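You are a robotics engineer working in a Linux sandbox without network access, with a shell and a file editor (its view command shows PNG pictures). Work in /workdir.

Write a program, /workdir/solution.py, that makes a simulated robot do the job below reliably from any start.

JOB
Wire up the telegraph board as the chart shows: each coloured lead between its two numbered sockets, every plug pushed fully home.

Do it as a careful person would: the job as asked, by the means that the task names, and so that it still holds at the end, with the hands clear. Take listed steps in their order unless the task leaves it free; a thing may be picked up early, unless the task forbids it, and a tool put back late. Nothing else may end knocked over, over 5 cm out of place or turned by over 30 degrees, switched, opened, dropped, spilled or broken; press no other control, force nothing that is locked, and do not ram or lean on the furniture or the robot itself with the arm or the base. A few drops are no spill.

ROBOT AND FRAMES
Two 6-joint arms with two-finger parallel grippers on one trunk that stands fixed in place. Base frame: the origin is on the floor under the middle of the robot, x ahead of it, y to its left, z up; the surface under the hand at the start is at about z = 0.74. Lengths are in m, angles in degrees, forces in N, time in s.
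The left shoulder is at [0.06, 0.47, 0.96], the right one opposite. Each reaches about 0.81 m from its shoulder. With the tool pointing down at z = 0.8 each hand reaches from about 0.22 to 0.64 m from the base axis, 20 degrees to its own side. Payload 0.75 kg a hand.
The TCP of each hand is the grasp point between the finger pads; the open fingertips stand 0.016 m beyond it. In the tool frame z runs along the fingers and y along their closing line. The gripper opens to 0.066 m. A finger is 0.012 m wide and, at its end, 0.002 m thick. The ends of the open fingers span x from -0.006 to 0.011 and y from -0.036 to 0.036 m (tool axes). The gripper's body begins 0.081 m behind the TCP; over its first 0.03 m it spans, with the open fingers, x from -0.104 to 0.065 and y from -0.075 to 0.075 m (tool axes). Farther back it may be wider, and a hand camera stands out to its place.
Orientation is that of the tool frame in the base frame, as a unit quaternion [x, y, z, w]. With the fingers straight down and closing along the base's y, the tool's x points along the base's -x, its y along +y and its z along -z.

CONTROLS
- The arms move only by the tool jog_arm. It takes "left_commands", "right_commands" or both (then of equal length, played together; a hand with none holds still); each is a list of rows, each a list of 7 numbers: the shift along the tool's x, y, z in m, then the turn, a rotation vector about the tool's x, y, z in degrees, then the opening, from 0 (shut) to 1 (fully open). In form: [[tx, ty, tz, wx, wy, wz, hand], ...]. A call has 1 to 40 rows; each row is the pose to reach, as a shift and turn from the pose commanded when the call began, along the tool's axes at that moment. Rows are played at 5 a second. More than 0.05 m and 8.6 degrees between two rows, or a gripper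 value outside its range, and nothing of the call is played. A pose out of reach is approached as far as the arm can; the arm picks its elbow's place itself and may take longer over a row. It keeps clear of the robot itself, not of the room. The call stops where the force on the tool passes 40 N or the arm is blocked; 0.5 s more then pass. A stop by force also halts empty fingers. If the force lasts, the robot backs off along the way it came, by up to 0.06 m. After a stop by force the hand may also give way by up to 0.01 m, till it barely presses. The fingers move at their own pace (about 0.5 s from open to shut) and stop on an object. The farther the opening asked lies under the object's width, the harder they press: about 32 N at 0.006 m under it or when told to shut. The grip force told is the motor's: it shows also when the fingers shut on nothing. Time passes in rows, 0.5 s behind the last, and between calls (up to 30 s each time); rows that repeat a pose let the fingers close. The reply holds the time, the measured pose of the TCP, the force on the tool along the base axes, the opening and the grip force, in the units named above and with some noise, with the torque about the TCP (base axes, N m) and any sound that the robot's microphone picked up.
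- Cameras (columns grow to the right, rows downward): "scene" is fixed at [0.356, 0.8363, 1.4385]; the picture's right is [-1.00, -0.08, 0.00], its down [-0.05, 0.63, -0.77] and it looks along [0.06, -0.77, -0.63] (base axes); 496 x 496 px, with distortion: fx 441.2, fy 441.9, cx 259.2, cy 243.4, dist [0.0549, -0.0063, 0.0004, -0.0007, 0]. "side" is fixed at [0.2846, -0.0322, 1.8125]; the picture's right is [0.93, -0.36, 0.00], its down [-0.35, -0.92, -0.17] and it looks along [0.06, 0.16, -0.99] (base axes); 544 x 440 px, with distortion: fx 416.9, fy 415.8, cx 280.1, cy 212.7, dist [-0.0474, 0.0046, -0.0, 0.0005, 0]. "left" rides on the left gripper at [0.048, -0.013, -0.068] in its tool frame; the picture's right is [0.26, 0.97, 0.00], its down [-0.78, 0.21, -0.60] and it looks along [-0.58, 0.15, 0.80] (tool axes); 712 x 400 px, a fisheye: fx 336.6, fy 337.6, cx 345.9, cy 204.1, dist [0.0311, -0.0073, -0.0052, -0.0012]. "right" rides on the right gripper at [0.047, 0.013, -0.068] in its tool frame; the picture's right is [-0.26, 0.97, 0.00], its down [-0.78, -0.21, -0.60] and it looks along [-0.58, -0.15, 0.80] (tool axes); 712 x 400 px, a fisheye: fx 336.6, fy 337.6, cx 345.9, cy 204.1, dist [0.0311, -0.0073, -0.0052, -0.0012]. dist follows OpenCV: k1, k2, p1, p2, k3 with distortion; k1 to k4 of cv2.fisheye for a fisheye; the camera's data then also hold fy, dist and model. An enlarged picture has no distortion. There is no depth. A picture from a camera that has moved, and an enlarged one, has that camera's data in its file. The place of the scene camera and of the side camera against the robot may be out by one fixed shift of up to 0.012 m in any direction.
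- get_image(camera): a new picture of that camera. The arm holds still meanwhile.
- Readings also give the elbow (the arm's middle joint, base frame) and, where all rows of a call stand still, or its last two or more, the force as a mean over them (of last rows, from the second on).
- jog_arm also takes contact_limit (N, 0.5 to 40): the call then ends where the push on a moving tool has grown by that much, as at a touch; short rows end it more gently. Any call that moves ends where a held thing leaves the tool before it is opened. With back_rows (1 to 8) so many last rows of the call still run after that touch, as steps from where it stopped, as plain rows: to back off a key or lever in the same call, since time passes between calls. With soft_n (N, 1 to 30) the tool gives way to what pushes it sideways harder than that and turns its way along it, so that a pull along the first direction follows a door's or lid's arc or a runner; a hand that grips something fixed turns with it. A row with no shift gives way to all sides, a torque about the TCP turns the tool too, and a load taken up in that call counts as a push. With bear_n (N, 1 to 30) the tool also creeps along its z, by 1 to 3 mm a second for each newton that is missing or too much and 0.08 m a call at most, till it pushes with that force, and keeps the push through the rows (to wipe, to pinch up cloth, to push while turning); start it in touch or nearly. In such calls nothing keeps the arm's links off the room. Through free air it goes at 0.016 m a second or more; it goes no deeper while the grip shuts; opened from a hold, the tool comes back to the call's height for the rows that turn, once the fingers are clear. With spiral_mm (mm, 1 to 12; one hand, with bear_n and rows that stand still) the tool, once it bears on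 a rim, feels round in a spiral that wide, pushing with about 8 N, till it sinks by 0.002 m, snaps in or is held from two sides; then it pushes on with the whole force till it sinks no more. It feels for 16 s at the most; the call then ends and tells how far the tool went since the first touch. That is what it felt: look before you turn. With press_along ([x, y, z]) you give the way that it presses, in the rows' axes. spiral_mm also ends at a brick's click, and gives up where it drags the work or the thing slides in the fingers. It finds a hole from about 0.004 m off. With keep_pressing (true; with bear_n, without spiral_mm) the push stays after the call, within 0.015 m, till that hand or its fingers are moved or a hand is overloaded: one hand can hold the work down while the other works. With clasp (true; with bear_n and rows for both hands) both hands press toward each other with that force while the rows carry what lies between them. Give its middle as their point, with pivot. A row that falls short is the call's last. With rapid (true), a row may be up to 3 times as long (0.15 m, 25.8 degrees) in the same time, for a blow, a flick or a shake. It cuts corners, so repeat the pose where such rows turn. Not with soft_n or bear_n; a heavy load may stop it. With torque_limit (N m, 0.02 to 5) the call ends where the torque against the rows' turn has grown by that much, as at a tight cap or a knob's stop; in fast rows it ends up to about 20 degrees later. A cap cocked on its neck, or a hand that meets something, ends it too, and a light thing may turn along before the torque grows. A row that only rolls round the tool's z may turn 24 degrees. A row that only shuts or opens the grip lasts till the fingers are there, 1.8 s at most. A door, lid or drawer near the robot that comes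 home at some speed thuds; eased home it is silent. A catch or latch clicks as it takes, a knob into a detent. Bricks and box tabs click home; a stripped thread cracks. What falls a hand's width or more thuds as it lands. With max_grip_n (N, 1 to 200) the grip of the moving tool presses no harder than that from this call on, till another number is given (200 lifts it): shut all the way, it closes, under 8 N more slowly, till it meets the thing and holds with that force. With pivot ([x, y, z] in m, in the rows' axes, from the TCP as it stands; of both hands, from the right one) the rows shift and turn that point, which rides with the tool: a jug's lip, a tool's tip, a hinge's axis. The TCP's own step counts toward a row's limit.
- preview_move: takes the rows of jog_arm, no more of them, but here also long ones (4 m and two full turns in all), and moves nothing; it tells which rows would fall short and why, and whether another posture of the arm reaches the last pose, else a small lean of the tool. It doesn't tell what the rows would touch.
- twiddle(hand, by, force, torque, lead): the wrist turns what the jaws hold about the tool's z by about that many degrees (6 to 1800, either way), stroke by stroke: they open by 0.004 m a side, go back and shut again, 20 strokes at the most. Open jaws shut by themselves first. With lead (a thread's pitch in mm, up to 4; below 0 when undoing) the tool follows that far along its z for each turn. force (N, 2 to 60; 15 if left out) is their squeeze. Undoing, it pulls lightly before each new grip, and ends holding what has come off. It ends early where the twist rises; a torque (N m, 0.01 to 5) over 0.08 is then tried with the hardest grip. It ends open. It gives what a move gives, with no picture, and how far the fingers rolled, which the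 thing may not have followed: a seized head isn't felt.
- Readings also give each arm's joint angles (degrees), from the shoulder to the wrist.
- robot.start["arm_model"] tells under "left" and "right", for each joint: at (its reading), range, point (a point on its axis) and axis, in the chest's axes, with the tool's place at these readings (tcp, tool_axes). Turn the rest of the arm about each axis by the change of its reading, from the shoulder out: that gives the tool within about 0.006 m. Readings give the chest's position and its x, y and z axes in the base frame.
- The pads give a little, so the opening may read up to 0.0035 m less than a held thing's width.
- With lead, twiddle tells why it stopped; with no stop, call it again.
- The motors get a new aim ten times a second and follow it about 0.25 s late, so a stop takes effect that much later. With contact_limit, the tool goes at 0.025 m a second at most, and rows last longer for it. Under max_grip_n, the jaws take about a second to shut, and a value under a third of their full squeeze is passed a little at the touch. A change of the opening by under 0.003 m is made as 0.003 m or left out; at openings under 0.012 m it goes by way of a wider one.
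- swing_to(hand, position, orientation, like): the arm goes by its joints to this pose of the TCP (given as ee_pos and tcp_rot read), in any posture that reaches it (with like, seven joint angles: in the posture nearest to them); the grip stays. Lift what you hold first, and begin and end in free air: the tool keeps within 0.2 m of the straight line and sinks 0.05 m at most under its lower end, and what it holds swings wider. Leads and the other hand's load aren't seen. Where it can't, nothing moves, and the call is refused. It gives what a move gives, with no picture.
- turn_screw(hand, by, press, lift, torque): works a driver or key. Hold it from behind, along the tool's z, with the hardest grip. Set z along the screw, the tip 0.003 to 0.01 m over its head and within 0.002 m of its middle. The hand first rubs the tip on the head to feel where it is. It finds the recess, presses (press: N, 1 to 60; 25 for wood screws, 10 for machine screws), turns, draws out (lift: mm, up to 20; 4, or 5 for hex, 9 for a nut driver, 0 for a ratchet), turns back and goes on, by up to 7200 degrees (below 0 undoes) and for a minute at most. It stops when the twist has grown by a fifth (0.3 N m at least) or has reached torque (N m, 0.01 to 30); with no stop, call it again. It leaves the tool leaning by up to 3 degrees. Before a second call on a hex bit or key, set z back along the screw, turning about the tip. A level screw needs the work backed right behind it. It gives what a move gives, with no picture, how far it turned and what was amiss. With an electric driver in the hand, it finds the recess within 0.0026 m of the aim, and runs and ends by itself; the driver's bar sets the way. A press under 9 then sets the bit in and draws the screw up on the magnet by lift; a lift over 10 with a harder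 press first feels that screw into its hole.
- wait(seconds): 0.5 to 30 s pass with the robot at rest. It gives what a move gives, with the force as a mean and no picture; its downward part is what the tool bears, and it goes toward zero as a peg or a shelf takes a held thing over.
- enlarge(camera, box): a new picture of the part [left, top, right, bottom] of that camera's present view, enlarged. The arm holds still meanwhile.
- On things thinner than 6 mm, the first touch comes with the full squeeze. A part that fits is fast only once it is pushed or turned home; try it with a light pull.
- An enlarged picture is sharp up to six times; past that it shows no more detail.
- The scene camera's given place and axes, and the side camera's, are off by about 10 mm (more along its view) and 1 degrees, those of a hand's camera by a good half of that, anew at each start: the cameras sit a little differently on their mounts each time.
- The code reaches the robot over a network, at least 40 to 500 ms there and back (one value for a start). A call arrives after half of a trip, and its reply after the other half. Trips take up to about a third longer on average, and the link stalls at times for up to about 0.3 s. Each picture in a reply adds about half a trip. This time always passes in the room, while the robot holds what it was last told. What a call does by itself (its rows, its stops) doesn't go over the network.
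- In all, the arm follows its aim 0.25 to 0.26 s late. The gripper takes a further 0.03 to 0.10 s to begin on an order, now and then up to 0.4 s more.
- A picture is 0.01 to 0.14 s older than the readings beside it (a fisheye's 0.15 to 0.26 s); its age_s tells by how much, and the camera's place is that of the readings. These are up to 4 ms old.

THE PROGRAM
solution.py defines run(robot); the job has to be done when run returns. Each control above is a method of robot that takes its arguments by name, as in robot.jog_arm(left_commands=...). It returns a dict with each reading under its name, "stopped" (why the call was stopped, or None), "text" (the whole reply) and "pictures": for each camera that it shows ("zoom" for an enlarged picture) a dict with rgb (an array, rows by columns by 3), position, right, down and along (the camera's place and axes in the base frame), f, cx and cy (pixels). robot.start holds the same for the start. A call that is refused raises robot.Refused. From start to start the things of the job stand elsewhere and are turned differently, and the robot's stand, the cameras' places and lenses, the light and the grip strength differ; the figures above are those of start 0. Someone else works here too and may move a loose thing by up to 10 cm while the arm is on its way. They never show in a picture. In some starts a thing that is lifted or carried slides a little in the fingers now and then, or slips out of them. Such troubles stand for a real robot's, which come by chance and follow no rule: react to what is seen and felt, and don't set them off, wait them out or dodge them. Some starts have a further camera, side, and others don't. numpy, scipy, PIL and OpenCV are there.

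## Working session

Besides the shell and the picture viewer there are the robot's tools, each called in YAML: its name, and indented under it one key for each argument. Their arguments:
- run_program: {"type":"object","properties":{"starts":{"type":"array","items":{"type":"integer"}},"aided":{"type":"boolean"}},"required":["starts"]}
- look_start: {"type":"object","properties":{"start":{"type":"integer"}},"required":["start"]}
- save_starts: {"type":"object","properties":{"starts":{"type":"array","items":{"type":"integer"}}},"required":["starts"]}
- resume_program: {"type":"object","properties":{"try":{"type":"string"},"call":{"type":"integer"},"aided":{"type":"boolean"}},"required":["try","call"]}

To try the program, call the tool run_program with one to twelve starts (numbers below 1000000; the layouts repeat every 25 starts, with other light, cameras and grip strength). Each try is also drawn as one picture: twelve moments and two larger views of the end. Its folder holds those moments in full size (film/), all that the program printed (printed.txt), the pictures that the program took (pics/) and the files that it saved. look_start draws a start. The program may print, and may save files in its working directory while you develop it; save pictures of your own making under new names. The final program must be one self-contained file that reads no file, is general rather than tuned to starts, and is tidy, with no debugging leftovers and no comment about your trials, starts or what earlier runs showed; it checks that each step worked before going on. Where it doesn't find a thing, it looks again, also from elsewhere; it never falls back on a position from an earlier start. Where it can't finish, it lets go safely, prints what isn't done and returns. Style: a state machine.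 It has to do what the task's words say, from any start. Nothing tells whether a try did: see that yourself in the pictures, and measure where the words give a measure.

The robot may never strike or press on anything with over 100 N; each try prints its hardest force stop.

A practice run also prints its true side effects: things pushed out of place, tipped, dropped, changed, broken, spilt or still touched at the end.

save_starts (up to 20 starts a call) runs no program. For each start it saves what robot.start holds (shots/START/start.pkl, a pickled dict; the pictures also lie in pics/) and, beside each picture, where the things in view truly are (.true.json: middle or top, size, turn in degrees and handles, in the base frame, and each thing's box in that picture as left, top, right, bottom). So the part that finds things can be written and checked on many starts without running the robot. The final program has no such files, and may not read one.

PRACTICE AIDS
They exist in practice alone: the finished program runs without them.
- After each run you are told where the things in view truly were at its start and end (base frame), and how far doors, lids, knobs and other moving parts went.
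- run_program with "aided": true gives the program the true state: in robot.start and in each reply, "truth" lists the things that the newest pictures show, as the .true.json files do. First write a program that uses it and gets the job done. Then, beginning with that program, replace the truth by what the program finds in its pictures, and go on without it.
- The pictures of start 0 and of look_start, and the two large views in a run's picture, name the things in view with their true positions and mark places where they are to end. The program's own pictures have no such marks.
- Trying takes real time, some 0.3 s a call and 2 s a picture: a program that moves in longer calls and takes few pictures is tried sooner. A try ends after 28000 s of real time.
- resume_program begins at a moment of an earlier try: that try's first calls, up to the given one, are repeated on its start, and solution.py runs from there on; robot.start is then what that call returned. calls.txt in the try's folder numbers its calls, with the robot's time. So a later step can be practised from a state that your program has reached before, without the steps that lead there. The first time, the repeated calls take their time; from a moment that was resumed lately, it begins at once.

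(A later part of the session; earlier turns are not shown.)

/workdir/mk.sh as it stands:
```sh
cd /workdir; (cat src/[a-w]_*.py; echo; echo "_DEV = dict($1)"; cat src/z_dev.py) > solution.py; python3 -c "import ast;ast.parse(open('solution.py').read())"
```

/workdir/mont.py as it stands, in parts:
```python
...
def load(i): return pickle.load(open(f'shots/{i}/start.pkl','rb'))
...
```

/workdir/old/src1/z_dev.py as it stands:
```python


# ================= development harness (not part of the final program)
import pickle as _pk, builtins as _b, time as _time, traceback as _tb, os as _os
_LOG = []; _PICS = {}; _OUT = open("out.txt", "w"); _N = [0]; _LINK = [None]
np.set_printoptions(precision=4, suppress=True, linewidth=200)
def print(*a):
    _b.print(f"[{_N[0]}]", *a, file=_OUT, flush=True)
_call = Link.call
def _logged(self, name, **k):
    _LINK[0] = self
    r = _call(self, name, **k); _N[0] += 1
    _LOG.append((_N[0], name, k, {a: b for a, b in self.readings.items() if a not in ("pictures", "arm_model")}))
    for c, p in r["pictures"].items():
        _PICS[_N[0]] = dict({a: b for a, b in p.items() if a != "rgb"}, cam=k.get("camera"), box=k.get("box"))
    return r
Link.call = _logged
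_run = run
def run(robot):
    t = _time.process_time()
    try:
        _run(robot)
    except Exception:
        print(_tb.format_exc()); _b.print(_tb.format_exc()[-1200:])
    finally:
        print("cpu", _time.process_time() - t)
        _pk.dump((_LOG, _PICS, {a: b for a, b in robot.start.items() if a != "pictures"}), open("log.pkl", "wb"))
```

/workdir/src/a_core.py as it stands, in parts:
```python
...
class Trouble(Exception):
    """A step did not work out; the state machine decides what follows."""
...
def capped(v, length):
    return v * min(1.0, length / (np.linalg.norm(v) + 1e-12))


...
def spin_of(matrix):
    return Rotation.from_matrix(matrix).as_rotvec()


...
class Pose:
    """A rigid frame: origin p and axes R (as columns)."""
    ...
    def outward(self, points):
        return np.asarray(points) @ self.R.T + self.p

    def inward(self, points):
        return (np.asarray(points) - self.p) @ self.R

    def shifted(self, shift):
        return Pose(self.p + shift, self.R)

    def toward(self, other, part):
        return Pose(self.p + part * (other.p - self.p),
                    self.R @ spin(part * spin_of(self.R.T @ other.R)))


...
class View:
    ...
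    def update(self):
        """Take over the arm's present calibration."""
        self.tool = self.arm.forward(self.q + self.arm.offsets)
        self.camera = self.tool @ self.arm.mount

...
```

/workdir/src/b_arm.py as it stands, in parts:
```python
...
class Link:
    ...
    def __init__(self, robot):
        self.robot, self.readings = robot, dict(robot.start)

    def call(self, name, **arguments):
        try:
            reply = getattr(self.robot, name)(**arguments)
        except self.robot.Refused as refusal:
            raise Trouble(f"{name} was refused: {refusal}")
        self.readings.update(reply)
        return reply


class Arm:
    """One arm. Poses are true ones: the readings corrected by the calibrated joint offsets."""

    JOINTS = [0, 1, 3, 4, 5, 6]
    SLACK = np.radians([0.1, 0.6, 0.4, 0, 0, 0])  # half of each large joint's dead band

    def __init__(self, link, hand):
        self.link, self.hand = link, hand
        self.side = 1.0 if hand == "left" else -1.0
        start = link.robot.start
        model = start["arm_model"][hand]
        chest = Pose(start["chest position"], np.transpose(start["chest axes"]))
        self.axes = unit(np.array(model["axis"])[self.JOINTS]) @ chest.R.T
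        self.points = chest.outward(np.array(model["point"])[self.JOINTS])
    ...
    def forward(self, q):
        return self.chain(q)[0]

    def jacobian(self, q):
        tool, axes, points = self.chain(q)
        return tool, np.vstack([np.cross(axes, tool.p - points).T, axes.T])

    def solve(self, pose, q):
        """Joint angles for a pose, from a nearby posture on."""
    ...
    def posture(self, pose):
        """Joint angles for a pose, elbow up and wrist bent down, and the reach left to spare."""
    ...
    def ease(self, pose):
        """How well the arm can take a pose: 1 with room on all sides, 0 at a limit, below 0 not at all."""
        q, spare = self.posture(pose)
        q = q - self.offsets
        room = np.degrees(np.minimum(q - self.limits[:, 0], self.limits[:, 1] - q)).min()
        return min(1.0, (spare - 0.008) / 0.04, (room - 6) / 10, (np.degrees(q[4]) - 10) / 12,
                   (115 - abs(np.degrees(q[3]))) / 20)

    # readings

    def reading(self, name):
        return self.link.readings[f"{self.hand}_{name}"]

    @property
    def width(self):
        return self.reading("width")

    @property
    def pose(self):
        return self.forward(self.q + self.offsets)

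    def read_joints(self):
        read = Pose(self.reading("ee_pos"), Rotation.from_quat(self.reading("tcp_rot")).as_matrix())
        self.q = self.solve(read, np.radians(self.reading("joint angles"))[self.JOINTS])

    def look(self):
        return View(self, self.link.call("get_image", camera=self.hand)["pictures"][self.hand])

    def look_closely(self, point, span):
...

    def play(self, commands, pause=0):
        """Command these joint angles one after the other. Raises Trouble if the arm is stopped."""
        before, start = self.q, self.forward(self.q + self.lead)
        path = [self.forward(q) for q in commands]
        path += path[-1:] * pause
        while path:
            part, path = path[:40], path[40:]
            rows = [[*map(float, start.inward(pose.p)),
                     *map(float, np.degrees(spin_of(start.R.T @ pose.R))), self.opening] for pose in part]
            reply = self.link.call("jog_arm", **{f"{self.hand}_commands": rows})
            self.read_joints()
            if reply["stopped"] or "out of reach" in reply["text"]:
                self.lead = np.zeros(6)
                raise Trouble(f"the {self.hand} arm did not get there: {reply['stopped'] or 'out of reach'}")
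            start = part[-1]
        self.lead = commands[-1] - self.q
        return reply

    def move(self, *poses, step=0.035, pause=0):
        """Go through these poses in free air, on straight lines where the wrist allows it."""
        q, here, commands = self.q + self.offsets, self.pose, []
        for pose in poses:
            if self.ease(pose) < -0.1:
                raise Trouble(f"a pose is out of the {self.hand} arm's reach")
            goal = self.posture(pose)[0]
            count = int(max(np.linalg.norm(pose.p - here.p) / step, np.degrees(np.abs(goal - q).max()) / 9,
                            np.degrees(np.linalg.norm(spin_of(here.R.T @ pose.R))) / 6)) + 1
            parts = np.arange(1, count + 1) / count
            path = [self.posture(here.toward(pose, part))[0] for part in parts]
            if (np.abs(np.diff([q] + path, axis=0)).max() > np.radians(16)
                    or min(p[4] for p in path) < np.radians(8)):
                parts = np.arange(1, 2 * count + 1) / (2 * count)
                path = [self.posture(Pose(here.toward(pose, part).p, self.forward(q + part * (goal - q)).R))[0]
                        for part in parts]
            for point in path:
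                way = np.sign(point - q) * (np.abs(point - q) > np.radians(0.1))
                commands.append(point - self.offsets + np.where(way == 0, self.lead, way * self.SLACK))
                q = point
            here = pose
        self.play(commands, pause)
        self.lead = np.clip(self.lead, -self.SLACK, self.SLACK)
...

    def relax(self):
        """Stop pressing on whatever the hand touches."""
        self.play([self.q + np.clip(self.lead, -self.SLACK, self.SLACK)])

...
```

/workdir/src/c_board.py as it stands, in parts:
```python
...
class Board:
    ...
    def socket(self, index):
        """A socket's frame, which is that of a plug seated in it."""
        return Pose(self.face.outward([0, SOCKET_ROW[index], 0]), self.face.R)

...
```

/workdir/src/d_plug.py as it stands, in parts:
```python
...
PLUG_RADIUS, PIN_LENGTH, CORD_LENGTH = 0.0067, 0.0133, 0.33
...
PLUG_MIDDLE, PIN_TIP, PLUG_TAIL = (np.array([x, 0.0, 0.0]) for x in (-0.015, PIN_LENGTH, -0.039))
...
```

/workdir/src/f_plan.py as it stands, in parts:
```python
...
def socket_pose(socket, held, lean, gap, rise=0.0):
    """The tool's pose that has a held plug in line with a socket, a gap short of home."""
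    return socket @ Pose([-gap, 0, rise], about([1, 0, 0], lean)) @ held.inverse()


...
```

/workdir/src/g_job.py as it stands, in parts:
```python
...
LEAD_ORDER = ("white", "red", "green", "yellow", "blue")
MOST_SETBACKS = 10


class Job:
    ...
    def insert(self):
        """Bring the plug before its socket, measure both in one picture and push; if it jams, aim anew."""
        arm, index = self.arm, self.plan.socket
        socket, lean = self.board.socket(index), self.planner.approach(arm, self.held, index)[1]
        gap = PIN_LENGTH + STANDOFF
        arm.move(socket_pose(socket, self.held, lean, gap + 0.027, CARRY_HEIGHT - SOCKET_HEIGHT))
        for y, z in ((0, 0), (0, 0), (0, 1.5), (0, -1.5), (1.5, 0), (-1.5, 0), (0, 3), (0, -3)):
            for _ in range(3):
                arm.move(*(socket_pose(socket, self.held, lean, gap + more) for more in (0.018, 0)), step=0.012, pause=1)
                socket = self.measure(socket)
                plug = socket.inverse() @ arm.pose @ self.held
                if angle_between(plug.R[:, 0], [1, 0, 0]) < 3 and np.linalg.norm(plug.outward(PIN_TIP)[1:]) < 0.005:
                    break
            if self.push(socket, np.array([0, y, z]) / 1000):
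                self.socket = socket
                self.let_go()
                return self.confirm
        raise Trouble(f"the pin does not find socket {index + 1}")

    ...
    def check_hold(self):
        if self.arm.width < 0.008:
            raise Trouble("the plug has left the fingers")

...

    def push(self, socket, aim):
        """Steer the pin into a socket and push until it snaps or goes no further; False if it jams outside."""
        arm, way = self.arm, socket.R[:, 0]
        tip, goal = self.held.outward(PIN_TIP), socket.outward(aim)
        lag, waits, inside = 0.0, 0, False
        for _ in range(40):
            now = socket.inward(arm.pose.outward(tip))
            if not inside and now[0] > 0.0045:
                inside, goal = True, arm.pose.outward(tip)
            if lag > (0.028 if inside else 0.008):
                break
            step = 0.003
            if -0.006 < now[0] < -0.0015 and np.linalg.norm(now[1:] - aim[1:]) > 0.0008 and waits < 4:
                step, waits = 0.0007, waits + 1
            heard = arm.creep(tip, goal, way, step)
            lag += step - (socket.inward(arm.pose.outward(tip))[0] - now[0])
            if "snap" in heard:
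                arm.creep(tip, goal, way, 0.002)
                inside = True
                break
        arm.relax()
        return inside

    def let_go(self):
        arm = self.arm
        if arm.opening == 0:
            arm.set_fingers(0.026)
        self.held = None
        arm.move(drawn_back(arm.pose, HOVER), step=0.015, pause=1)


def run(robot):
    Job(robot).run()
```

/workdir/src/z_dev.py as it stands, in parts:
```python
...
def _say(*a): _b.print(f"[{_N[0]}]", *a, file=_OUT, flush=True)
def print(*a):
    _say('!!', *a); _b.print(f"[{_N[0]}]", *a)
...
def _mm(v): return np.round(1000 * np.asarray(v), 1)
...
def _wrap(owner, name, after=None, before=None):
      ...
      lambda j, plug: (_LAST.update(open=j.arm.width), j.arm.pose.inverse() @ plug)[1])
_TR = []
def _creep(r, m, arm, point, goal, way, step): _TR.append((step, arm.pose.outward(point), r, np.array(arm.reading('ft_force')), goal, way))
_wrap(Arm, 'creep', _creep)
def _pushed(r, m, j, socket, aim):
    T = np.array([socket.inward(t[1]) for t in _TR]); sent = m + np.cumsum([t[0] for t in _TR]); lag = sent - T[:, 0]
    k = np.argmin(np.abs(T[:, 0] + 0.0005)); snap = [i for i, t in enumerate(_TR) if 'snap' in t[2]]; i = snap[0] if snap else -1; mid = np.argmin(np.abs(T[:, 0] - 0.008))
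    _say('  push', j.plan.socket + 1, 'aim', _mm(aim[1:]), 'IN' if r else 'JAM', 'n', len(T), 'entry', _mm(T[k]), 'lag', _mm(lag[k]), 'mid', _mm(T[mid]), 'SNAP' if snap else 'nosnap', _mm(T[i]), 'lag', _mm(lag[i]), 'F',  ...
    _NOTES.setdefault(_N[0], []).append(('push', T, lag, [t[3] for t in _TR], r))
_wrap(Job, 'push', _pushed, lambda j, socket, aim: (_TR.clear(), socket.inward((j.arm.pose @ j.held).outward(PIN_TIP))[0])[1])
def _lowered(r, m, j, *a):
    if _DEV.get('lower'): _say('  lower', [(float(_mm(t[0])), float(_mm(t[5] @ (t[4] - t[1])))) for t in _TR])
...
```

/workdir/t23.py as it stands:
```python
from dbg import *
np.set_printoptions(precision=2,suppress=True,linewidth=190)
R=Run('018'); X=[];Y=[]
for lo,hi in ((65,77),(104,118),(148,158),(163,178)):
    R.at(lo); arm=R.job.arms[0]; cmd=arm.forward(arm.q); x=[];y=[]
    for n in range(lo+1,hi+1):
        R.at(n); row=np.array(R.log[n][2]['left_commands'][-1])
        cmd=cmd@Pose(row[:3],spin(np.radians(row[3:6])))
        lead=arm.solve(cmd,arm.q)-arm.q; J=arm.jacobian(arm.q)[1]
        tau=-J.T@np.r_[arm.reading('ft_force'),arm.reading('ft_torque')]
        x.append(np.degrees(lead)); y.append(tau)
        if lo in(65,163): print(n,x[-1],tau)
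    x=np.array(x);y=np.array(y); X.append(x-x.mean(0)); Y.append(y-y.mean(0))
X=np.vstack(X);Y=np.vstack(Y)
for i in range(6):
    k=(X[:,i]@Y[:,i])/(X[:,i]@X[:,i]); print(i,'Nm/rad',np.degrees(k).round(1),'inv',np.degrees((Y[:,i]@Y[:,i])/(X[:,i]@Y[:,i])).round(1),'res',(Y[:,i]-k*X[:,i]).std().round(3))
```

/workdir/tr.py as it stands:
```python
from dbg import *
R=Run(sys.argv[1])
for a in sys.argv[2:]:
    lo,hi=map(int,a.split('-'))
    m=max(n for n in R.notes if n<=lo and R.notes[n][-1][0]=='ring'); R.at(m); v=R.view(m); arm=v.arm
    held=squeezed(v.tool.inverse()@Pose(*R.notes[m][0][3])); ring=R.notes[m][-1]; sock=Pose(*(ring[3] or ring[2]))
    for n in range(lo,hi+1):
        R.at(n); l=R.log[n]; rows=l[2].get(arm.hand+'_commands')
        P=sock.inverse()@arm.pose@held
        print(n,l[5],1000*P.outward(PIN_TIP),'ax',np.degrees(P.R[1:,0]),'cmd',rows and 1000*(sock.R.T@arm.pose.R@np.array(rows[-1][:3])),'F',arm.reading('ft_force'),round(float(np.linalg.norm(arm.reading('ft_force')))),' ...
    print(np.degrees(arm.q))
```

```bash
cd /workdir; python3 tr.py 018 65-78 104-119 148-159 163-179; python3 t23.py | tail -40
```

```text
65 measure [-17.4  -1.5   1.7] ax [0.  0.2] cmd None F [-4.7, 3.1, 2.3] 6 T [0.18, -0.07, 0.04] 0.0118 
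66 shift [-14.8  -0.9   0.7] ax [-0.1  0.2] cmd [ 3.   0.9 -1. ] F [-4.3, 2.7, 3.5] 6 T [0.14, -0.04, 0.04] 0.0118 
67 shift [-11.1  -0.5   0.6] ax [-0.2  0.3] cmd [ 3.   0.5 -0.4] F [-5.5, 3.5, 2.0] 7 T [0.2, -0.03, 0.05] 0.0118 
68 shift [-8.4 -0.4  0.8] ax [-0.   0.3] cmd [ 3.   0.3 -0.3] F [-5.6, 2.3, 2.8] 7 T [0.15, -0.04, 0.07] 0.0118 
69 shift [-5.8  0.1  0.1] ax [-0.1  0.3] cmd [ 3.   0.2 -0.5] F [-5.3, 2.6, 3.2] 7 T [0.18, 0.0, 0.06] 0.0118 
70 shift [-2.1  0.2  0. ] ax [-0.1  0.3] cmd [ 3.  -0.1 -0. ] F [-6.0, 3.1, 1.9] 7 T [0.15, -0.05, 0.06] 0.0118 
71 shift [ 0.7  0.2 -0.1] ax [-0.1  0.3] cmd [ 3.  -0.1  0. ] F [-6.6, 3.4, 3.5] 8 T [0.14, -0.06, 0.06] 0.0118 
72 shift [ 2.3 -0.2 -0.5] ax [0.1 0.2] cmd [ 3.  -0.1  0.1] F [-9.8, 6.4, 5.0] 13 T [-0.04, -0.05, -0.1] 0.0118 
73 shift [ 3.7 -0.4 -0.8] ax [ 0.1 -0.1] cmd [3.  0.1 0.3] F [-13.1, 6.5, 7.9] 17 T [-0.07, -0.06, -0.02] 0.0118 
74 shift [ 6.7 -0.5 -1. ] ax [ 0.1 -0.2] cmd [3.  0.3 0.5] F [-11.9, 4.9, 4.9] 14 T [-0.02, -0.04, -0.03] 0.0118 
75 shift [ 7.3 -0.3 -1.6] ax [ 0.4 -0.3] cmd [3. 0. 0.] F [-18.7, 9.3, 10.9] 24 T [-0.03, -0.02, -0.05] 0.0118 
76 shift [ 7.7 -0.4 -2.1] ax [ 0.3 -0.5] cmd [ 3.  -0.1  0.3] F [-26.0, 10.4, 14.1] 31 T [0.03, 0.05, -0.02] 0.0118 
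77 shift [ 8.1 -0.7 -2.5] ax [ 0.4 -0.8] cmd [ 3.  -0.1  0.6] F [-31.6, 11.9, 17.3] 38 T [0.03, 0.17, 0.02] 0.0118 
78 shift [ 7.8 -0.4 -2.5] ax [ 0.8 -1. ] cmd [3.  0.1 0.9] F [-4.4, 0.2, 7.0] 8 T [-0.13, 0.31, 0.04] 0.0118 
[ 33.7  33.6 105.3 -60.3  26.4  81.9]
104 measure [-19.1  -0.9   4.4] ax [-0.1  0.2] cmd None F [-6.1, 2.8, 2.1] 7 T [-0.07, -0.13, -0.09] 0.012 
105 shift [-16.6  -1.2   3.3] ax [-0.1  0.1] cmd [ 3.   0.3 -1.8] F [-5.5, 1.7, 1.2] 6 T [-0.08, -0.1, -0.1] 0.012 
106 shift [-13.6   0.1   0.5] ax [-0.1 -0. ] cmd [ 3.   0.6 -1.7] F [-6.3, 3.3, 1.9] 7 T [0.05, -0.06, -0.01] 0.012 
107 shift [-10.5  -1.4   0.2] ax [-0.3  0.2] cmd [ 3.  -0.1 -0.3] F [-6.9, 4.8, 1.4] 9 T [-0.06, -0.11, -0.09] 0.012 
108 shift [-7.2 -0.7  0.5] ax [-0.3  0.1] cmd [ 3.   0.8 -0.1] F [-6.4, 3.4, 2.0] 8 T [-0.05, -0.14, -0.12] 0.012 
109 shift [-4.9 -0.1 -0.1] ax [-0.2  0.1] cmd [ 3.   0.4 -0.3] F [-7.0, 3.4, 1.8] 8 T [-0.06, -0.14, -0.08] 0.012 
110 shift [-1.3  0.3  0.3] ax [-0.2  0.1] cmd [3.  0.1 0. ] F [-6.5, 3.7, 1.7] 8 T [-0.09, -0.17, -0.06] 0.012 
111 shift [ 1.  -0.5  0.4] ax [-0.3  0.1] cmd [ 3.  -0.2 -0.2] F [-6.2, 3.7, 2.3] 8 T [-0.05, -0.11, -0.07] 0.012 
112 shift [ 2.7 -0.4 -0.3] ax [-0.2 -0.2] cmd [ 3.   0.3 -0.2] F [-10.1, 4.1, 4.1] 12 T [-0.07, -0.16, -0.05] 0.012 
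113 shift [ 3.7 -0.5 -0.8] ax [-0.1 -0.5] cmd [3.  0.2 0.1] F [-12.1, 5.5, 4.8] 14 T [0.0, -0.17, -0.05] 0.012 
114 shift [ 7.1 -0.5 -0.7] ax [-0.1 -0.4] cmd [3.  0.3 0.5] F [-12.5, 5.1, 5.6] 15 T [-0.08, -0.16, -0.06] 0.012 
115 shift [ 8.6 -0.4 -0.8] ax [-0.  -0.7] cmd [ 3.  0. -0.] F [-16.9, 5.9, 8.2] 20 T [0.01, -0.17, -0.01] 0.012 
116 shift [ 9.  -0.5 -1.4] ax [ 0. -1.] cmd [ 3. -0. -0.] F [-21.4, 9.2, 11.4] 26 T [0.01, -0.12, 0.03] 0.012 
117 shift [ 9.4 -0.6 -2.1] ax [ 0.1 -1.3] cmd [3.  0.  0.3] F [-25.5, 8.7, 13.0] 30 T [0.04, -0.11, 0.05] 0.0118 
118 shift [ 9.7 -0.6 -2.6] ax [ 0.2 -1.8] cmd [3.  0.  0.7] F [-30.7, 11.6, 15.6] 36 T [0.09, -0.05, 0.05] 0.0118 
119 shift [ 9.4 -0.4 -2.7] ax [ 0.3 -2.5] cmd [3.  0.1 1. ] F [-3.6, 1.8, 6.3] 7 T [-0.12, 0.07, 0.03] 0.0118 
[ 28.4  35.2  95.6 -18.9  33.4  40.3]
148 measure [-19.1  -1.5   0.9] ax [ 0.  -0.9] cmd None F [-5.3, 3.9, 2.2] 7 T [-0.07, -0.11, -0.07] 0.0118 
149 shift [-16.5  -0.9   0.7] ax [ 0.1 -0.9] cmd [ 3.   0.9 -0.5] F [-6.0, 3.2, 1.6] 7 T [-0.09, -0.13, -0.1] 0.0118 
150 shift [-13.1  -0.1   0.8] ax [ 0.  -0.9] cmd [ 3.   0.5 -0.4] F [-6.4, 3.9, 1.6] 8 T [-0.07, -0.12, -0.07] 0.0118 
151 shift [-9.9 -1.1 -0.3] ax [-0.1 -0.9] cmd [ 3.   0.1 -0.5] F [-6.2, 3.4, 1.6] 7 T [-0.09, -0.17, -0.1] 0.0118 
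152 shift [-7.7 -0.5 -0.8] ax [ 0.  -0.9] cmd [3.  0.6 0.2] F [-6.6, 4.2, 2.3] 8 T [-0.11, -0.11, -0.1] 0.0118 
153 shift [-4.5 -0.1  0.6] ax [ 0.  -0.9] cmd [3.  0.3 0.5] F [-6.8, 3.4, 1.3] 8 T [-0.06, -0.11, -0.11] 0.0118 
154 shift [-1.2  0.5  0.4] ax [ 0.  -0.9] cmd [ 3.   0.1 -0.3] F [-6.7, 3.6, 2.2] 8 T [-0.08, -0.09, -0.07] 0.0118 
155 shift [-0.4  0.2 -0.3] ax [-0.1 -1.1] cmd [ 3.  -0.3 -0.2] F [-11.4, 4.4, 5.8] 14 T [-0.02, -0.14, -0.04] 0.0118 
156 shift [-0.1  0.2 -0.5] ax [ 0.1 -1.5] cmd [ 3.  -0.1  0.2] F [-18.4, 6.9, 10.4] 22 T [0.01, -0.19, 0.0] 0.0118 
157 shift [ 0.1  0.1 -1.7] ax [ 0.3 -2. ] cmd [ 3.  -0.1  0.2] F [-22.5, 8.7, 12.0] 27 T [0.04, -0.17, 0.02] 0.0118 
158 shift [ 0.3 -0.2 -3.3] ax [ 0.4 -2.6] cmd [ 3.  -0.1  0.9] F [-25.2, 10.1, 12.4] 30 T [0.06, -0.19, 0.06] 0.0118 
159 relax [ 0.1 -0.2 -3.3] ax [ 0.4 -2.7] cmd [-9.8 -0.4 -3.1] F [-7.8, 3.1, 6.3] 10 T [-0.01, -0.06, 0.09] 0.0118 
[ 29.   34.2  98.7 -22.   30.3  44.2]
163 measure [-20.2   1.   -0.4] ax [0.3 1. ] cmd None F [-7.1, 4.4, 1.9] 9 T [-0.04, -0.13, -0.11] 0.0118 
164 shift [-17.4   0.7  -0.4] ax [0.3 1. ] cmd [ 3.  -0.6  0.2] F [-6.4, 3.2, 1.2] 7 T [-0.07, -0.18, -0.12] 0.0118 
165 shift [-14.1  -0.7   0.5] ax [0.3 1. ] cmd [ 3.  -0.4  0.2] F [-5.5, 3.6, 2.0] 7 T [-0.05, -0.14, -0.04] 0.0118 
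166 shift [-11.   -0.1  -0.4] ax [0.4 1. ] cmd [ 3.   0.4 -0.3] F [-6.1, 4.1, 2.6] 8 T [-0.08, -0.13, -0.07] 0.0118 
167 shift [-8.5 -0.8  0.3] ax [0.3 1. ] cmd [3.  0.1 0.3] F [-6.9, 3.4, 1.4] 8 T [-0.06, -0.15, -0.09] 0.0118 
168 shift [-4.7 -0.3  0.5] ax [0.3 1. ] cmd [ 3.   0.5 -0.2] F [-6.9, 3.6, 1.8] 8 T [-0.04, -0.09, -0.03] 0.0118 
169 shift [-2.  -0.  -0.6] ax [0.3 1. ] cmd [ 3.   0.2 -0.3] F [-6.7, 3.3, 2.1] 8 T [-0.03, -0.14, -0.04] 0.0118 
170 shift [ 0.8 -0.1 -0.2] ax [0.3 0.8] cmd [3.  0.  0.4] F [-6.2, 3.0, 2.4] 7 T [-0.06, -0.16, -0.1] 0.0118 
171 shift [ 2.3 -0.7 -0.3] ax [0.3 0.6] cmd [3.  0.  0.1] F [-9.5, 5.0, 3.5] 11 T [-0.06, -0.16, -0.05] 0.0118 
172 shift [ 3.8 -0.4 -0.3] ax [0.3 0.4] cmd [3.  0.4 0.2] F [-12.4, 5.1, 5.9] 15 T [0.0, -0.12, -0.03] 0.0118 
173 shift [ 6.9 -0.3 -0.2] ax [0.3 0.4] cmd [3.  0.3 0.2] F [-12.4, 5.4, 4.2] 14 T [-0.06, -0.12, -0.04] 0.0118 
174 shift [ 7.9 -0.4 -0.2] ax [0.5 0.2] cmd [ 3.  0. -0.] F [-15.5, 6.0, 7.6] 18 T [-0.02, -0.15, -0.02] 0.0118 
175 shift [ 8.5 -0.3 -0.1] ax [ 0.6 -0.2] cmd [ 3.   0.  -0.1] F [-20.0, 8.9, 9.6] 24 T [0.0, -0.17, -0.01] 0.0118 
176 shift [ 9.6 -0.2 -0.5] ax [ 0.8 -0.5] cmd [ 3.   0.  -0.1] F [-26.5, 10.6, 15.3] 32 T [0.05, -0.15, 0.04] 0.0118 
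177 shift [11.6 -0.1 -1.1] ax [ 0.5 -0.9] cmd [ 3.  -0.1  0.1] F [-29.2, 11.7, 16.0] 35 T [0.08, -0.12, -0.02] 0.0118 
178 shift [12.4 -0.1 -1.6] ax [ 0.5 -1. ] cmd [ 3.  -0.1  0.4] F [-31.3, 13.7, 17.5] 38 T [0.08, -0.05, 0.0] 0.0118 
179 shift [12.5  0.  -1.3] ax [ 0.5 -1.3] cmd [ 3.  -0.2  0.7] F [-2.0, 1.1, 4.6] 5 T [-0.11, 0.04, -0.02] 0.0118 snap
[ 27.9  36.5  92.8 -16.8  35.9  38. ]
66 [-0.05  0.04 -0.08  0.08  0.02 -0.02] [ 0.3   0.76 -1.11 -0.1  -0.71  0.05]
67 [ 0.05  0.06 -0.11  0.42  0.22 -0.19] [ 0.42 -0.24 -2.13 -0.24 -0.87  0.07]
68 [-0.02  0.13 -0.09  0.19  0.08 -0.22] [-0.1   0.29 -1.62 -0.23 -0.63  0.03]
69 [-0.04  0.14 -0.2   0.37  0.03 -0.29] [ 0.09  0.45 -1.52 -0.18 -0.73  0.06]
70 [ 0.05  0.08 -0.09  0.3   0.06 -0.13] [ 0.18 -0.26 -2.15 -0.29 -0.79  0.04]
71 [ 0.06  0.1  -0.16  0.4   0.1  -0.23] [ 0.2   0.43 -1.95 -0.25 -0.88  0.03]
72 [-0.04  0.17 -0.37  0.36  0.13 -0.58] [ 0.71  0.52 -3.12 -0.38 -1.26  0.05]
73 [-0.13  0.25 -0.5  -0.15  0.1  -0.2 ] [ 0.15  1.5  -3.37 -0.52 -1.38 -0.03]
74 [-0.13  0.14 -0.4  -0.39  0.1   0.01] [-0.32  0.31 -3.5  -0.55 -1.08  0.01]
75 [-0.32  0.26 -0.74 -0.34 -0.1  -0.45] [ 0.23  1.89 -4.98 -0.72 -2.08  0.02]
76 [-0.49  0.41 -1.15 -0.34 -0.17 -0.53] [-0.78  2.23 -6.78 -1.09 -2.51  0.04]
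77 [-0.73  0.46 -1.4  -0.52 -0.45 -0.57] [-1.25  2.78 -8.1  -1.4  -3.01  0.01]
164 [ 0.04  0.02 -0.1   0.03  0.09 -0.  ] [-0.05 -0.47 -2.32 -0.08 -1.02  0.09]
165 [-0.09 -0.03  0.15  0.13 -0.22 -0.15] [ 0.39 -0.01 -1.89 -0.03 -0.99  0.02]
166 [-0.01 -0.08  0.09  0.03 -0.02 -0.15] [ 0.47  0.15 -2.01 -0.02 -1.09  0.04]
167 [-0.1   0.    0.03  0.03 -0.06 -0.11] [-0.02 -0.48 -2.47 -0.11 -1.15  0.06]
168 [-0.03 -0.04  0.2  -0.08 -0.16  0.07] [ 0.15 -0.36 -2.44 -0.13 -1.23  0.01]
169 [-0.08 -0.12  0.15  0.18 -0.13 -0.2 ] [ 0.05 -0.12 -2.18 -0.1  -1.12  0.03]
170 [ 0.   -0.1   0.17 -0.22 -0.16  0.2 ] [-0.03  0.18 -1.83 -0.05 -0.95  0.07]
171 [-0.15 -0.06  0.11 -0.26 -0.43  0.11] [ 0.24  0.06 -3.   -0.12 -1.64  0.02]
172 [-0.25  0.03 -0.02 -0.31 -0.65  0.07] [-0.29  0.76 -3.37 -0.23 -2.01  0.03]
173 [-0.25 -0.01  0.03 -0.3  -0.66  0.07] [-0.14 -0.08 -3.86 -0.28 -2.1   0.02]
174 [-0.37  0.16 -0.21 -0.32 -0.9  -0.14] [-0.49  1.14 -4.02 -0.33 -2.46  0.01]
175 [-0.48  0.36 -0.45 -0.45 -1.23 -0.23] [-0.08  1.25 -5.47 -0.33 -3.4   0.01]
176 [-0.6   0.42 -0.52 -0.46 -1.69 -0.41] [-0.59  2.98 -6.36 -0.5  -4.36 -0.02]
177 [-0.61  0.36 -0.47 -0.57 -2.04  0.04] [-0.68  2.81 -7.27 -0.52 -4.93  0.04]
178 [-0.73  0.48 -0.93 -0.32 -1.91 -0.31] [-0.15  3.02 -7.95 -0.49 -5.49  0.02]
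0 Nm/rad 83.1 inv 142.9 res 0.288
1 Nm/rad 332.4 inv 396.9 res 0.417
2 Nm/rad 288.3 inv 311.8 res 0.523
3 Nm/rad 48.3 inv 73.4 res 0.147
4 Nm/rad 131.4 inv 144.6 res 0.364
5 Nm/rad 3.6 inv 22.1 res 0.027
```

```bash
cd /workdir; python3 t24.py 018; python3 - <<'E'
import pickle
d=pickle.load(open('/workdir/runs/018_start0/log.pkl','rb'))
for l in d['log']:
    if l[0] in (77,78,179): print(l[0], l[3]['text'], l[4])
E
```

```text
6 last [ -0.90  26.40 -31.30   1.10  18.70] tau [ 0.53 -0.48 -2.59 -0.43 -1.78] lead [-0.01 -0.24 -0.56  0.43  0.55]
8 last [-27.60   1.50  -1.40  60.40   8.80] tau [-0.63 -0.22 -1.70  0.15 -0.93] lead [ 0.03 -0.43 -0.54 -0.13  0.64]
10 last [ 25.00   0.80  22.70 -66.80  13.60] tau [-0.32  0.40  1.52  0.27  0.79] lead [ 0.39 -0.80  0.02  0.90  0.71]
12 last [-35.00   4.70  -5.20  62.40   3.70] tau [-0.20 -0.08 -1.89  0.19 -0.85] lead [-0.11 -0.26 -0.52 -0.12  0.63]
14 last [ 17.40  11.80 -21.60 -45.70  34.00] tau [ 0.82 -0.29 -2.29 -0.15 -1.33] lead [ 0.07 -0.21 -0.48  0.32  0.52]
16 last [ 3.00  1.70 -8.80 34.60  5.70] tau [-0.17 -0.30 -2.35  0.08 -1.40] lead [ 0.07  0.20 -1.26  0.22  0.87]
18 last [ 13.20  14.70 -10.70 -30.20  11.80] tau [ 0.69  0.64 -0.90 -0.02 -1.05] lead [-0.01 -0.01 -1.06  0.62  0.60]
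20 last [-13.50   6.20  -1.00   3.10 -21.50] tau [ 0.58 -0.05 -2.12 -0.00 -1.45] lead [-0.12 -0.54 -0.12  0.68 -0.16]
22 last [-37.60 -50.10  -0.90  23.40  38.00] tau [-0.01 -0.40  0.49  0.08  0.74] lead [ 0.60 -1.33 -0.70 -0.31  1.57]
47 last [ 46.10  52.30 -50.30   3.00   9.00] tau [ 0.06 -1.07 -3.13  0.14 -2.01] lead [-0.19  0.31 -1.71  0.75  1.21]
49 last [  8.70 -38.80  56.40   1.60 -19.60] tau [ 0.20  0.07  2.15  0.20  1.25] lead [ 0.15 -1.38 -0.39  0.89  0.87]
51 last [ -5.90  51.90 -81.70  -5.40  32.30] tau [-0.23 -1.44 -3.16 -0.17 -2.53] lead [-0.15  0.51 -2.29  0.41  1.56]
53 last [ -1.60  10.90  -5.70 -38.20 -48.20] tau [ 1.08 -0.11 -2.29 -0.29 -1.84] lead [ 0.02  0.15 -1.57  0.70  0.63]
60 last [ 0.00 -7.00 -1.50  3.30  5.60] tau [-0.51 -2.73 -0.89 -0.31  0.47] lead [-0.09 -2.31 -0.85  0.81  0.46]
61 last [-21.70 -31.90  60.70 -25.40 -23.30] tau [-0.23 -0.98  1.56  0.14  0.72] lead [ 0.22 -1.50 -0.15  1.09  0.49]
62 last [-2.30  8.70 -5.70  3.10 -1.50] tau [ 0.14 -0.10 -1.92 -0.26 -0.68] lead [-0.19 -0.27 -0.42  1.36  0.04]
64 last [-1.80  2.90 -4.30  3.10 -0.40] tau [ 0.38  0.09 -1.66 -0.16 -0.79] lead [-0.24 -0.35 -0.32  1.16 -0.15]
0 tau+ 0.03 0.43 tau- -0.16 0.36 K -1808 res deg 0.28 raw 0.28
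1 tau+ -0.08 0.51 tau- -1.27 0.75 K 131 res deg 0.84 raw 1.08
2 tau+ 1.59 0.37 tau- -2.07 0.64 K 284 res deg 0.49 raw 0.68
3 tau+ 0.01 0.17 tau- -0.08 0.17 K 746 res deg 0.6 raw 0.6
4 tau+ -0.26 1.22 tau- -0.42 1.12 K 479 res deg 0.57 raw 0.6
5 tau+ -0.04 0.05 tau- 0.05 0.03 K 68 res deg 0.64 raw 0.65
77 t: 146.2
left_ee_pos: [0.5168, 0.2579, 0.7875]
left_tcp_rot: [0.033, 0.953, 0.05, 0.298]
left_ft_force: [-31.6, 11.9, 17.3]
left_ft_torque: [0.03, 0.17, 0.02]
left_width: 0.0118
left_grasp_force: 31.4
left_joint angles: [33.5, 33.4, 0.0, 105.7, -61.1, 25.6, 82.5]
left_elbow: [0.239, 0.3509, 1.178]
right_ee_pos: [0.3306, -0.447, 0.996]
right_tcp_rot: [0.013, 1.0, 0.012, 0.004]
right_ft_force: [-1.9, 0.6, -0.7]
right_ft_torque: [-0.02, -0.15, 0.0]
right_width: 0.066
right_grasp_force: 0.0
right_joint angles: [3.8, -15.3, 0.0, 118.7, 1.4, 76.1, 4.9]
right_elbow: [0.0382, -0.471, 1.2649]
left joints allow a turn about the tool's z of: [250.0, -90.0]
chest position: [-0.0008, 0.0001, 0.9599]
chest axes: [[1.0, 0.0, 0.0009], [0.0, 1.0, 0.0], [-0.0009, 0.0, 1.0]] None
78 t: 147.1
left_ee_pos: [0.5166, 0.2579, 0.7877]
left_tcp_rot: [0.031, 0.953, 0.055, 0.296]
left_ft_force: [-4.4, 0.2, 7.0]
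left_ft_torque: [-0.13, 0.31, 0.04]
left_width: 0.0118
left_grasp_force: 32.5
left_joint angles: [33.7, 33.5, 0.0, 105.4, -60.3, 26.3, 81.8]
left_elbow: [0.2391, 0.351, 1.177]
right_ee_pos: [0.3306, -0.447, 0.996]
right_tcp_rot: [0.013, 1.0, 0.012, 0.004]
right_ft_force: [1.7, -0.4, 0.5]
right_ft_torque: [-0.04, 0.19, 0.0]
right_width: 0.066
right_grasp_force: 0.1
right_joint angles: [3.8, -15.3, 0.0, 118.7, 1.4, 76.1, 4.9]
right_elbow: [0.0382, -0.471, 1.2649]
left joints allow a turn about the tool's z of: [260.0, -90.0]
chest position: [-0.0004, 0.0001, 0.9599]
chest axes: [[1.0, -0.0001, 0.0004], [0.0001, 1.0, 0.0], [-0.0004, 0.0, 1.0]]
stops so far: 1, the hardest at 40 N
stopped in row 1 (left hand): the force on the tool passed its limit at 40 N (the readings are from after the stop); the commanded pose is now the measured one None
179 t: 251.1
left_ee_pos: [0.5286, 0.2603, 0.786]
left_tcp_rot: [0.019, 0.987, 0.015, 0.161]
left_ft_force: [-2.0, 1.1, 4.6]
left_ft_torque: [-0.11, 0.04, -0.02]
left_width: 0.0118
left_grasp_force: 31.7
left_joint angles: [27.9, 36.6, 0.0, 92.8, -16.8, 36.1, 38.0]
left_elbow: [0.26, 0.3641, 1.165]
right_ee_pos: [0.3306, -0.447, 0.9959]
right_tcp_rot: [0.013, 1.0, 0.012, 0.004]
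right_ft_force: [2.1, 0.3, 0.7]
right_ft_torque: [-0.01, 0.16, 0.03]
right_width: 0.066
right_grasp_force: 0.0
right_joint angles: [3.8, -15.3, 0.0, 118.8, 1.4, 76.1, 4.9]
right_elbow: [0.0382, -0.471, 1.2649]
left joints allow a turn about the tool's z of: [210.0, -130.0]
chest position: [-0.0003, -0.0001, 0.9601]
chest axes: [[1.0, -0.0001, 0.0002], [0.0001, 1.0, 0.0], [-0.0002, 0.0, 1.0]]
heard: snap
stops so far: 3, the hardest at 40 N
stopped in row 1 (left hand): the force on the tool passed its limit at 40 N (the readings are from after the stop); the commanded pose is now the measured one snap
```

```bash
cd /workdir; python3 - <<'E'
import re
p='src/b_arm.py'; s=open(p).read()
s=s.replace('''    SLACK = np.radians([0.1, 0.6, 0.4, 0, 0, 0])  # half of each large joint's dead band
''','''    SLACK = np.radians([0.1, 0.6, 0.35, 0, 0, 0])  # half of each large joint's dead band
    STIFFNESS = np.array([120, 350, 300, 60, 135, 20])  # N m per radian
''')
s=s.replace('''    @property
    def pose(self):
''','''    @property
    def force(self):
        """The force that the tool exerts, with the joints' friction in it."""
        return -np.array(self.reading("ft_force"))

    @property
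    def pose(self):
''')
a=s.index('    def play(self'); b=s.index('    def relax(self')
s=s[:a]+'''    def play(self, commands, pause=0):
        """Command these joint angles one after the other. Raises Trouble if the arm is stopped."""
        start = self.forward(self.q + self.lead)
        path = [start]
        for pose in map(self.forward, commands):
            count = int(max(np.linalg.norm(pose.p - path[-1].p) / 0.048, path[-1].angle_to(pose) / 8.2)) + 1
            path += [path[-1].toward(pose, (k + 1) / count) for k in range(count)]
        path = path[1:] + path[-1:] * pause
        while path:
            part, path = path[:40], path[40:]
            rows = [[*map(float, start.inward(pose.p)),
                     *map(float, np.degrees(spin_of(start.R.T @ pose.R))), self.opening] for pose in part]
            reply = self.link.call("jog_arm", **{f"{self.hand}_commands": rows})
            self.read_joints()
            if reply["stopped"] or "out of reach" in reply["text"]:
                self.lead = np.zeros(6)
                raise Trouble(f"the {self.hand} arm did not get there: {reply['stopped'] or 'out of reach'}")
            start = part[-1]
        self.lead = commands[-1] - self.q

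    def move(self, *poses, step=0.035, pause=0):
        """Go through these poses in free air, on straight lines where the wrist allows it."""
        q, here, lead, commands = self.q + self.offsets, self.pose, self.lead, []
        for pose in poses:
            if self.ease(pose) < -0.1:
                raise Trouble(f"a pose is out of the {self.hand} arm's reach")
            goal = self.posture(pose)[0]
            count = int(max(np.linalg.norm(pose.p - here.p) / step, here.angle_to(pose) / 6,
                            np.degrees(np.abs(goal - q).max()) / 9)) + 1
            parts = np.arange(1, count + 1) / count
            path = [self.posture(here.toward(pose, part))[0] for part in parts]
            if (np.abs(np.diff([q] + path, axis=0)).max() > np.radians(16)
                    or min(p[4] for p in path) < np.radians(8)):
                parts = np.arange(1, 2 * count + 1) / (2 * count)
                path = [self.posture(Pose(here.toward(pose, part).p, self.forward(q + part * (goal - q)).R))[0]
                        for part in parts]
            for point in path:
                lead = np.clip(lead + 2 * (point - q), -self.SLACK, self.SLACK)
                commands.append(point - self.offsets + lead)
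                q = point
            here = pose
        self.play(commands, pause)
        self.lead = lead

    def settle(self, pose, tolerance):
        """Make up for what the soft joints have left of a move."""
        for _ in range(3):
            if np.linalg.norm(pose.p - self.pose.p) > tolerance:
                self.play([self.posture(pose)[0] - self.offsets + self.lead], pause=1)

    def creep(self, point, goal, way, step):
        """One step along a way, steering a point that rides with the tool onto the line to a goal."""
        miss = goal - self.pose.outward(point)
        shift = step * way + 0.6 * capped(miss - way * (way @ miss), 0.003)
        self.play([self.solve(self.pose.shifted(shift), self.q + self.offsets) - self.offsets + self.lead])

    def press(self, point, force):
        """Load the joints so that the force at a point that rides with the tool gets nearer to this one."""
        tool, J = self.jacobian(self.q + self.offsets)
        change = 0.85 * capped(force - self.force, 9)
        self.play([self.q + self.lead + J.T @ np.r_[change, np.cross(tool.R @ point, change)] / self.STIFFNESS])

'''+s[b:]
s=s.replace('''        self.robot, self.readings = robot, dict(robot.start)
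''','''        self.robot, self.readings = robot, dict(robot.start)
        self.heard = ""  # the sounds since this was last cleared
''')
s=s.replace('''        self.readings.update(reply)
''','''        self.readings.update(reply)
        self.heard += reply.get("heard") or ""
''')
open(p,'w').write(s)

p='src/a_core.py'; s=open(p).read()
s=s.replace('''    def toward(self, other, part):''','''    def angle_to(self, other):
        return np.degrees(np.linalg.norm(spin_of(self.R.T @ other.R)))

    def toward(self, other, part):''')
open(p,'w').write(s)

p='src/g_job.py'; s=open(p).read()
a=s.index('    def push(self'); b=s.index('    def let_go(self')
s=s[:a]+'''    def push(self, socket, aim):
        """Steer the pin into a socket and press it home; False if it jams outside."""
        arm, way, tip = self.arm, socket.R[:, 0], self.held.outward(PIN_TIP)

        def place():
            return socket.inward(arm.pose.outward(tip)) - aim

        idle, waits, self.link.heard = arm.force, 0, ""
        for _ in range(20):
            depth, *aside = place()
            if depth < -0.003:
                idle = arm.force
            if depth > 0.0015 or way @ (arm.force - idle) > 3.5:
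                break
            step = np.clip(-0.5 * depth, 0.003, 0.006)
            if -0.006 < depth < -0.0015 and np.linalg.norm(aside) > 0.0008 and waits < 4:
                step, waits = 0.0007, waits + 1
            arm.creep(tip, socket.outward(aim), way, step)
        force = 9.0
        try:
            for _ in range(16):
                before = place()[0]
                arm.press(self.held.p, idle + min(force, MOST_FORCE - way @ idle) * way)
                depth, *aside = place()
                if "snap" in self.link.heard or depth > PIN_LENGTH + 0.004 or np.linalg.norm(aside) > 0.005:
                    break
                if depth - before < 0.0015:
                    force += 5
                if force > (50 if depth > 0.0045 else 20):
                    break
            arm.relax()
        except Trouble:
            self.check_hold()
        return "snap" in self.link.heard or place()[0] > 0.0045

'''+s[b:]
s=s.replace('''MOST_SETBACKS = 10
''','''MOST_SETBACKS = 10
MOST_FORCE = 37  # N, just under the robot's own stop
''')
s=s.replace('''                arm.move(*(socket_pose(socket, self.held, lean, gap + more) for more in (0.018, 0)), step=0.012, pause=1)
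''','''                way_in = [socket_pose(socket, self.held, lean, gap + more) for more in (0.018, 0)]
                arm.move(*way_in, step=0.012, pause=1)
                arm.settle(way_in[-1], 0.004)
''')
open(p,'w').write(s)

p='src/z_dev.py'; s=open(p).read()
a=s.index('_TR = []'); b=s.index('def _lowered')
s=s[:a]+'''_TR = []
def _creep(r, m, arm, point, goal, way, step): _TR.append((step, arm.pose.outward(point), None, arm.force, goal, way))
_wrap(Arm, 'creep', _creep)
_wrap(Arm, 'press', lambda r, m, arm, point, force: _TR.append((None, arm.pose.outward(_J[0].held.outward(PIN_TIP)), force, arm.force, arm.link.heard)))
def _pushed(r, m, j, socket, aim):
    T = np.array([socket.inward(t[1]) for t in _TR]); k = sum(t[0] is not None for t in _TR); e = np.argmin(np.abs(T[:, 0] + 0.0005))
    _say('  push', j.plan.socket + 1, 'aim', _mm(aim[1:]), 'IN' if r else 'JAM', j.link.heard or 'silent', 'n', k, len(T) - k, 'entry', _mm(T[e]), 'end', _mm(T[-1]), 'F', _TR[-1][3].round(), 'idle', _TR[max(k - 3, 0)][3].round(),
         ' '.join(f'{1000 * p[0]:.1f}/{t[3][0]:.0f}' for p, t in zip(T[max(k - 1, 0):], _TR[max(k - 1, 0):])))
_wrap(Job, 'push', _pushed, lambda j, socket, aim: _TR.clear())
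'''+s[b:]
open(p,'w').write(s)
E
rm -f src/x_exp.py src/y_dev.py
sed -n 1,200p src/b_arm.py | grep -n "shift" ; grep -n "\.shift(" src/*; nproc; ls runs; sh mk.sh "stop=lambda j,n: len(j.seated)>=4"; cat runs/018_start0/printed.txt | tail -20
```

```text
2
003_start0
004_start0
005_start0
006_start1
006_start4
007_start1
008_start1
009_start1
010_start1
011_start1
012_start1
013_start1
014_start1
015_start1
016_start1
017_start0
017_start2
017_start3
017_start5
017_start6
017_start7
017_start8
017_start9
018_start0
[42] study_chart: jog_arm was refused: row 1 steps farther than a row can; nothing moved
[78] insert: the left arm did not get there: stopped in row 1 (left hand): the force on the tool passed its limit at 40 N (the readings are from after the stop); the commanded pose is now the measured one
[119] insert: the left arm did not get there: stopped in row 1 (left hand): the force on the tool passed its limit at 40 N (the readings are from after the stop); the commanded pose is now the measured one
[179] insert: the left arm did not get there: stopped in row 1 (left hand): the force on the tool passed its limit at 40 N (the readings are from after the stop); the commanded pose is now the measured one
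```

```bash
cd /workdir; sed -i 's/if depth > 0.0015 or way @ (arm.force - idle) > 3.5:/if depth > 0.004 or way @ (arm.force - idle) > 3.5:/' src/g_job.py; sh mk.sh "stop=lambda j,n: len(j.seated)>=4 or _N[0]>260"
```

```text
(no output)
```

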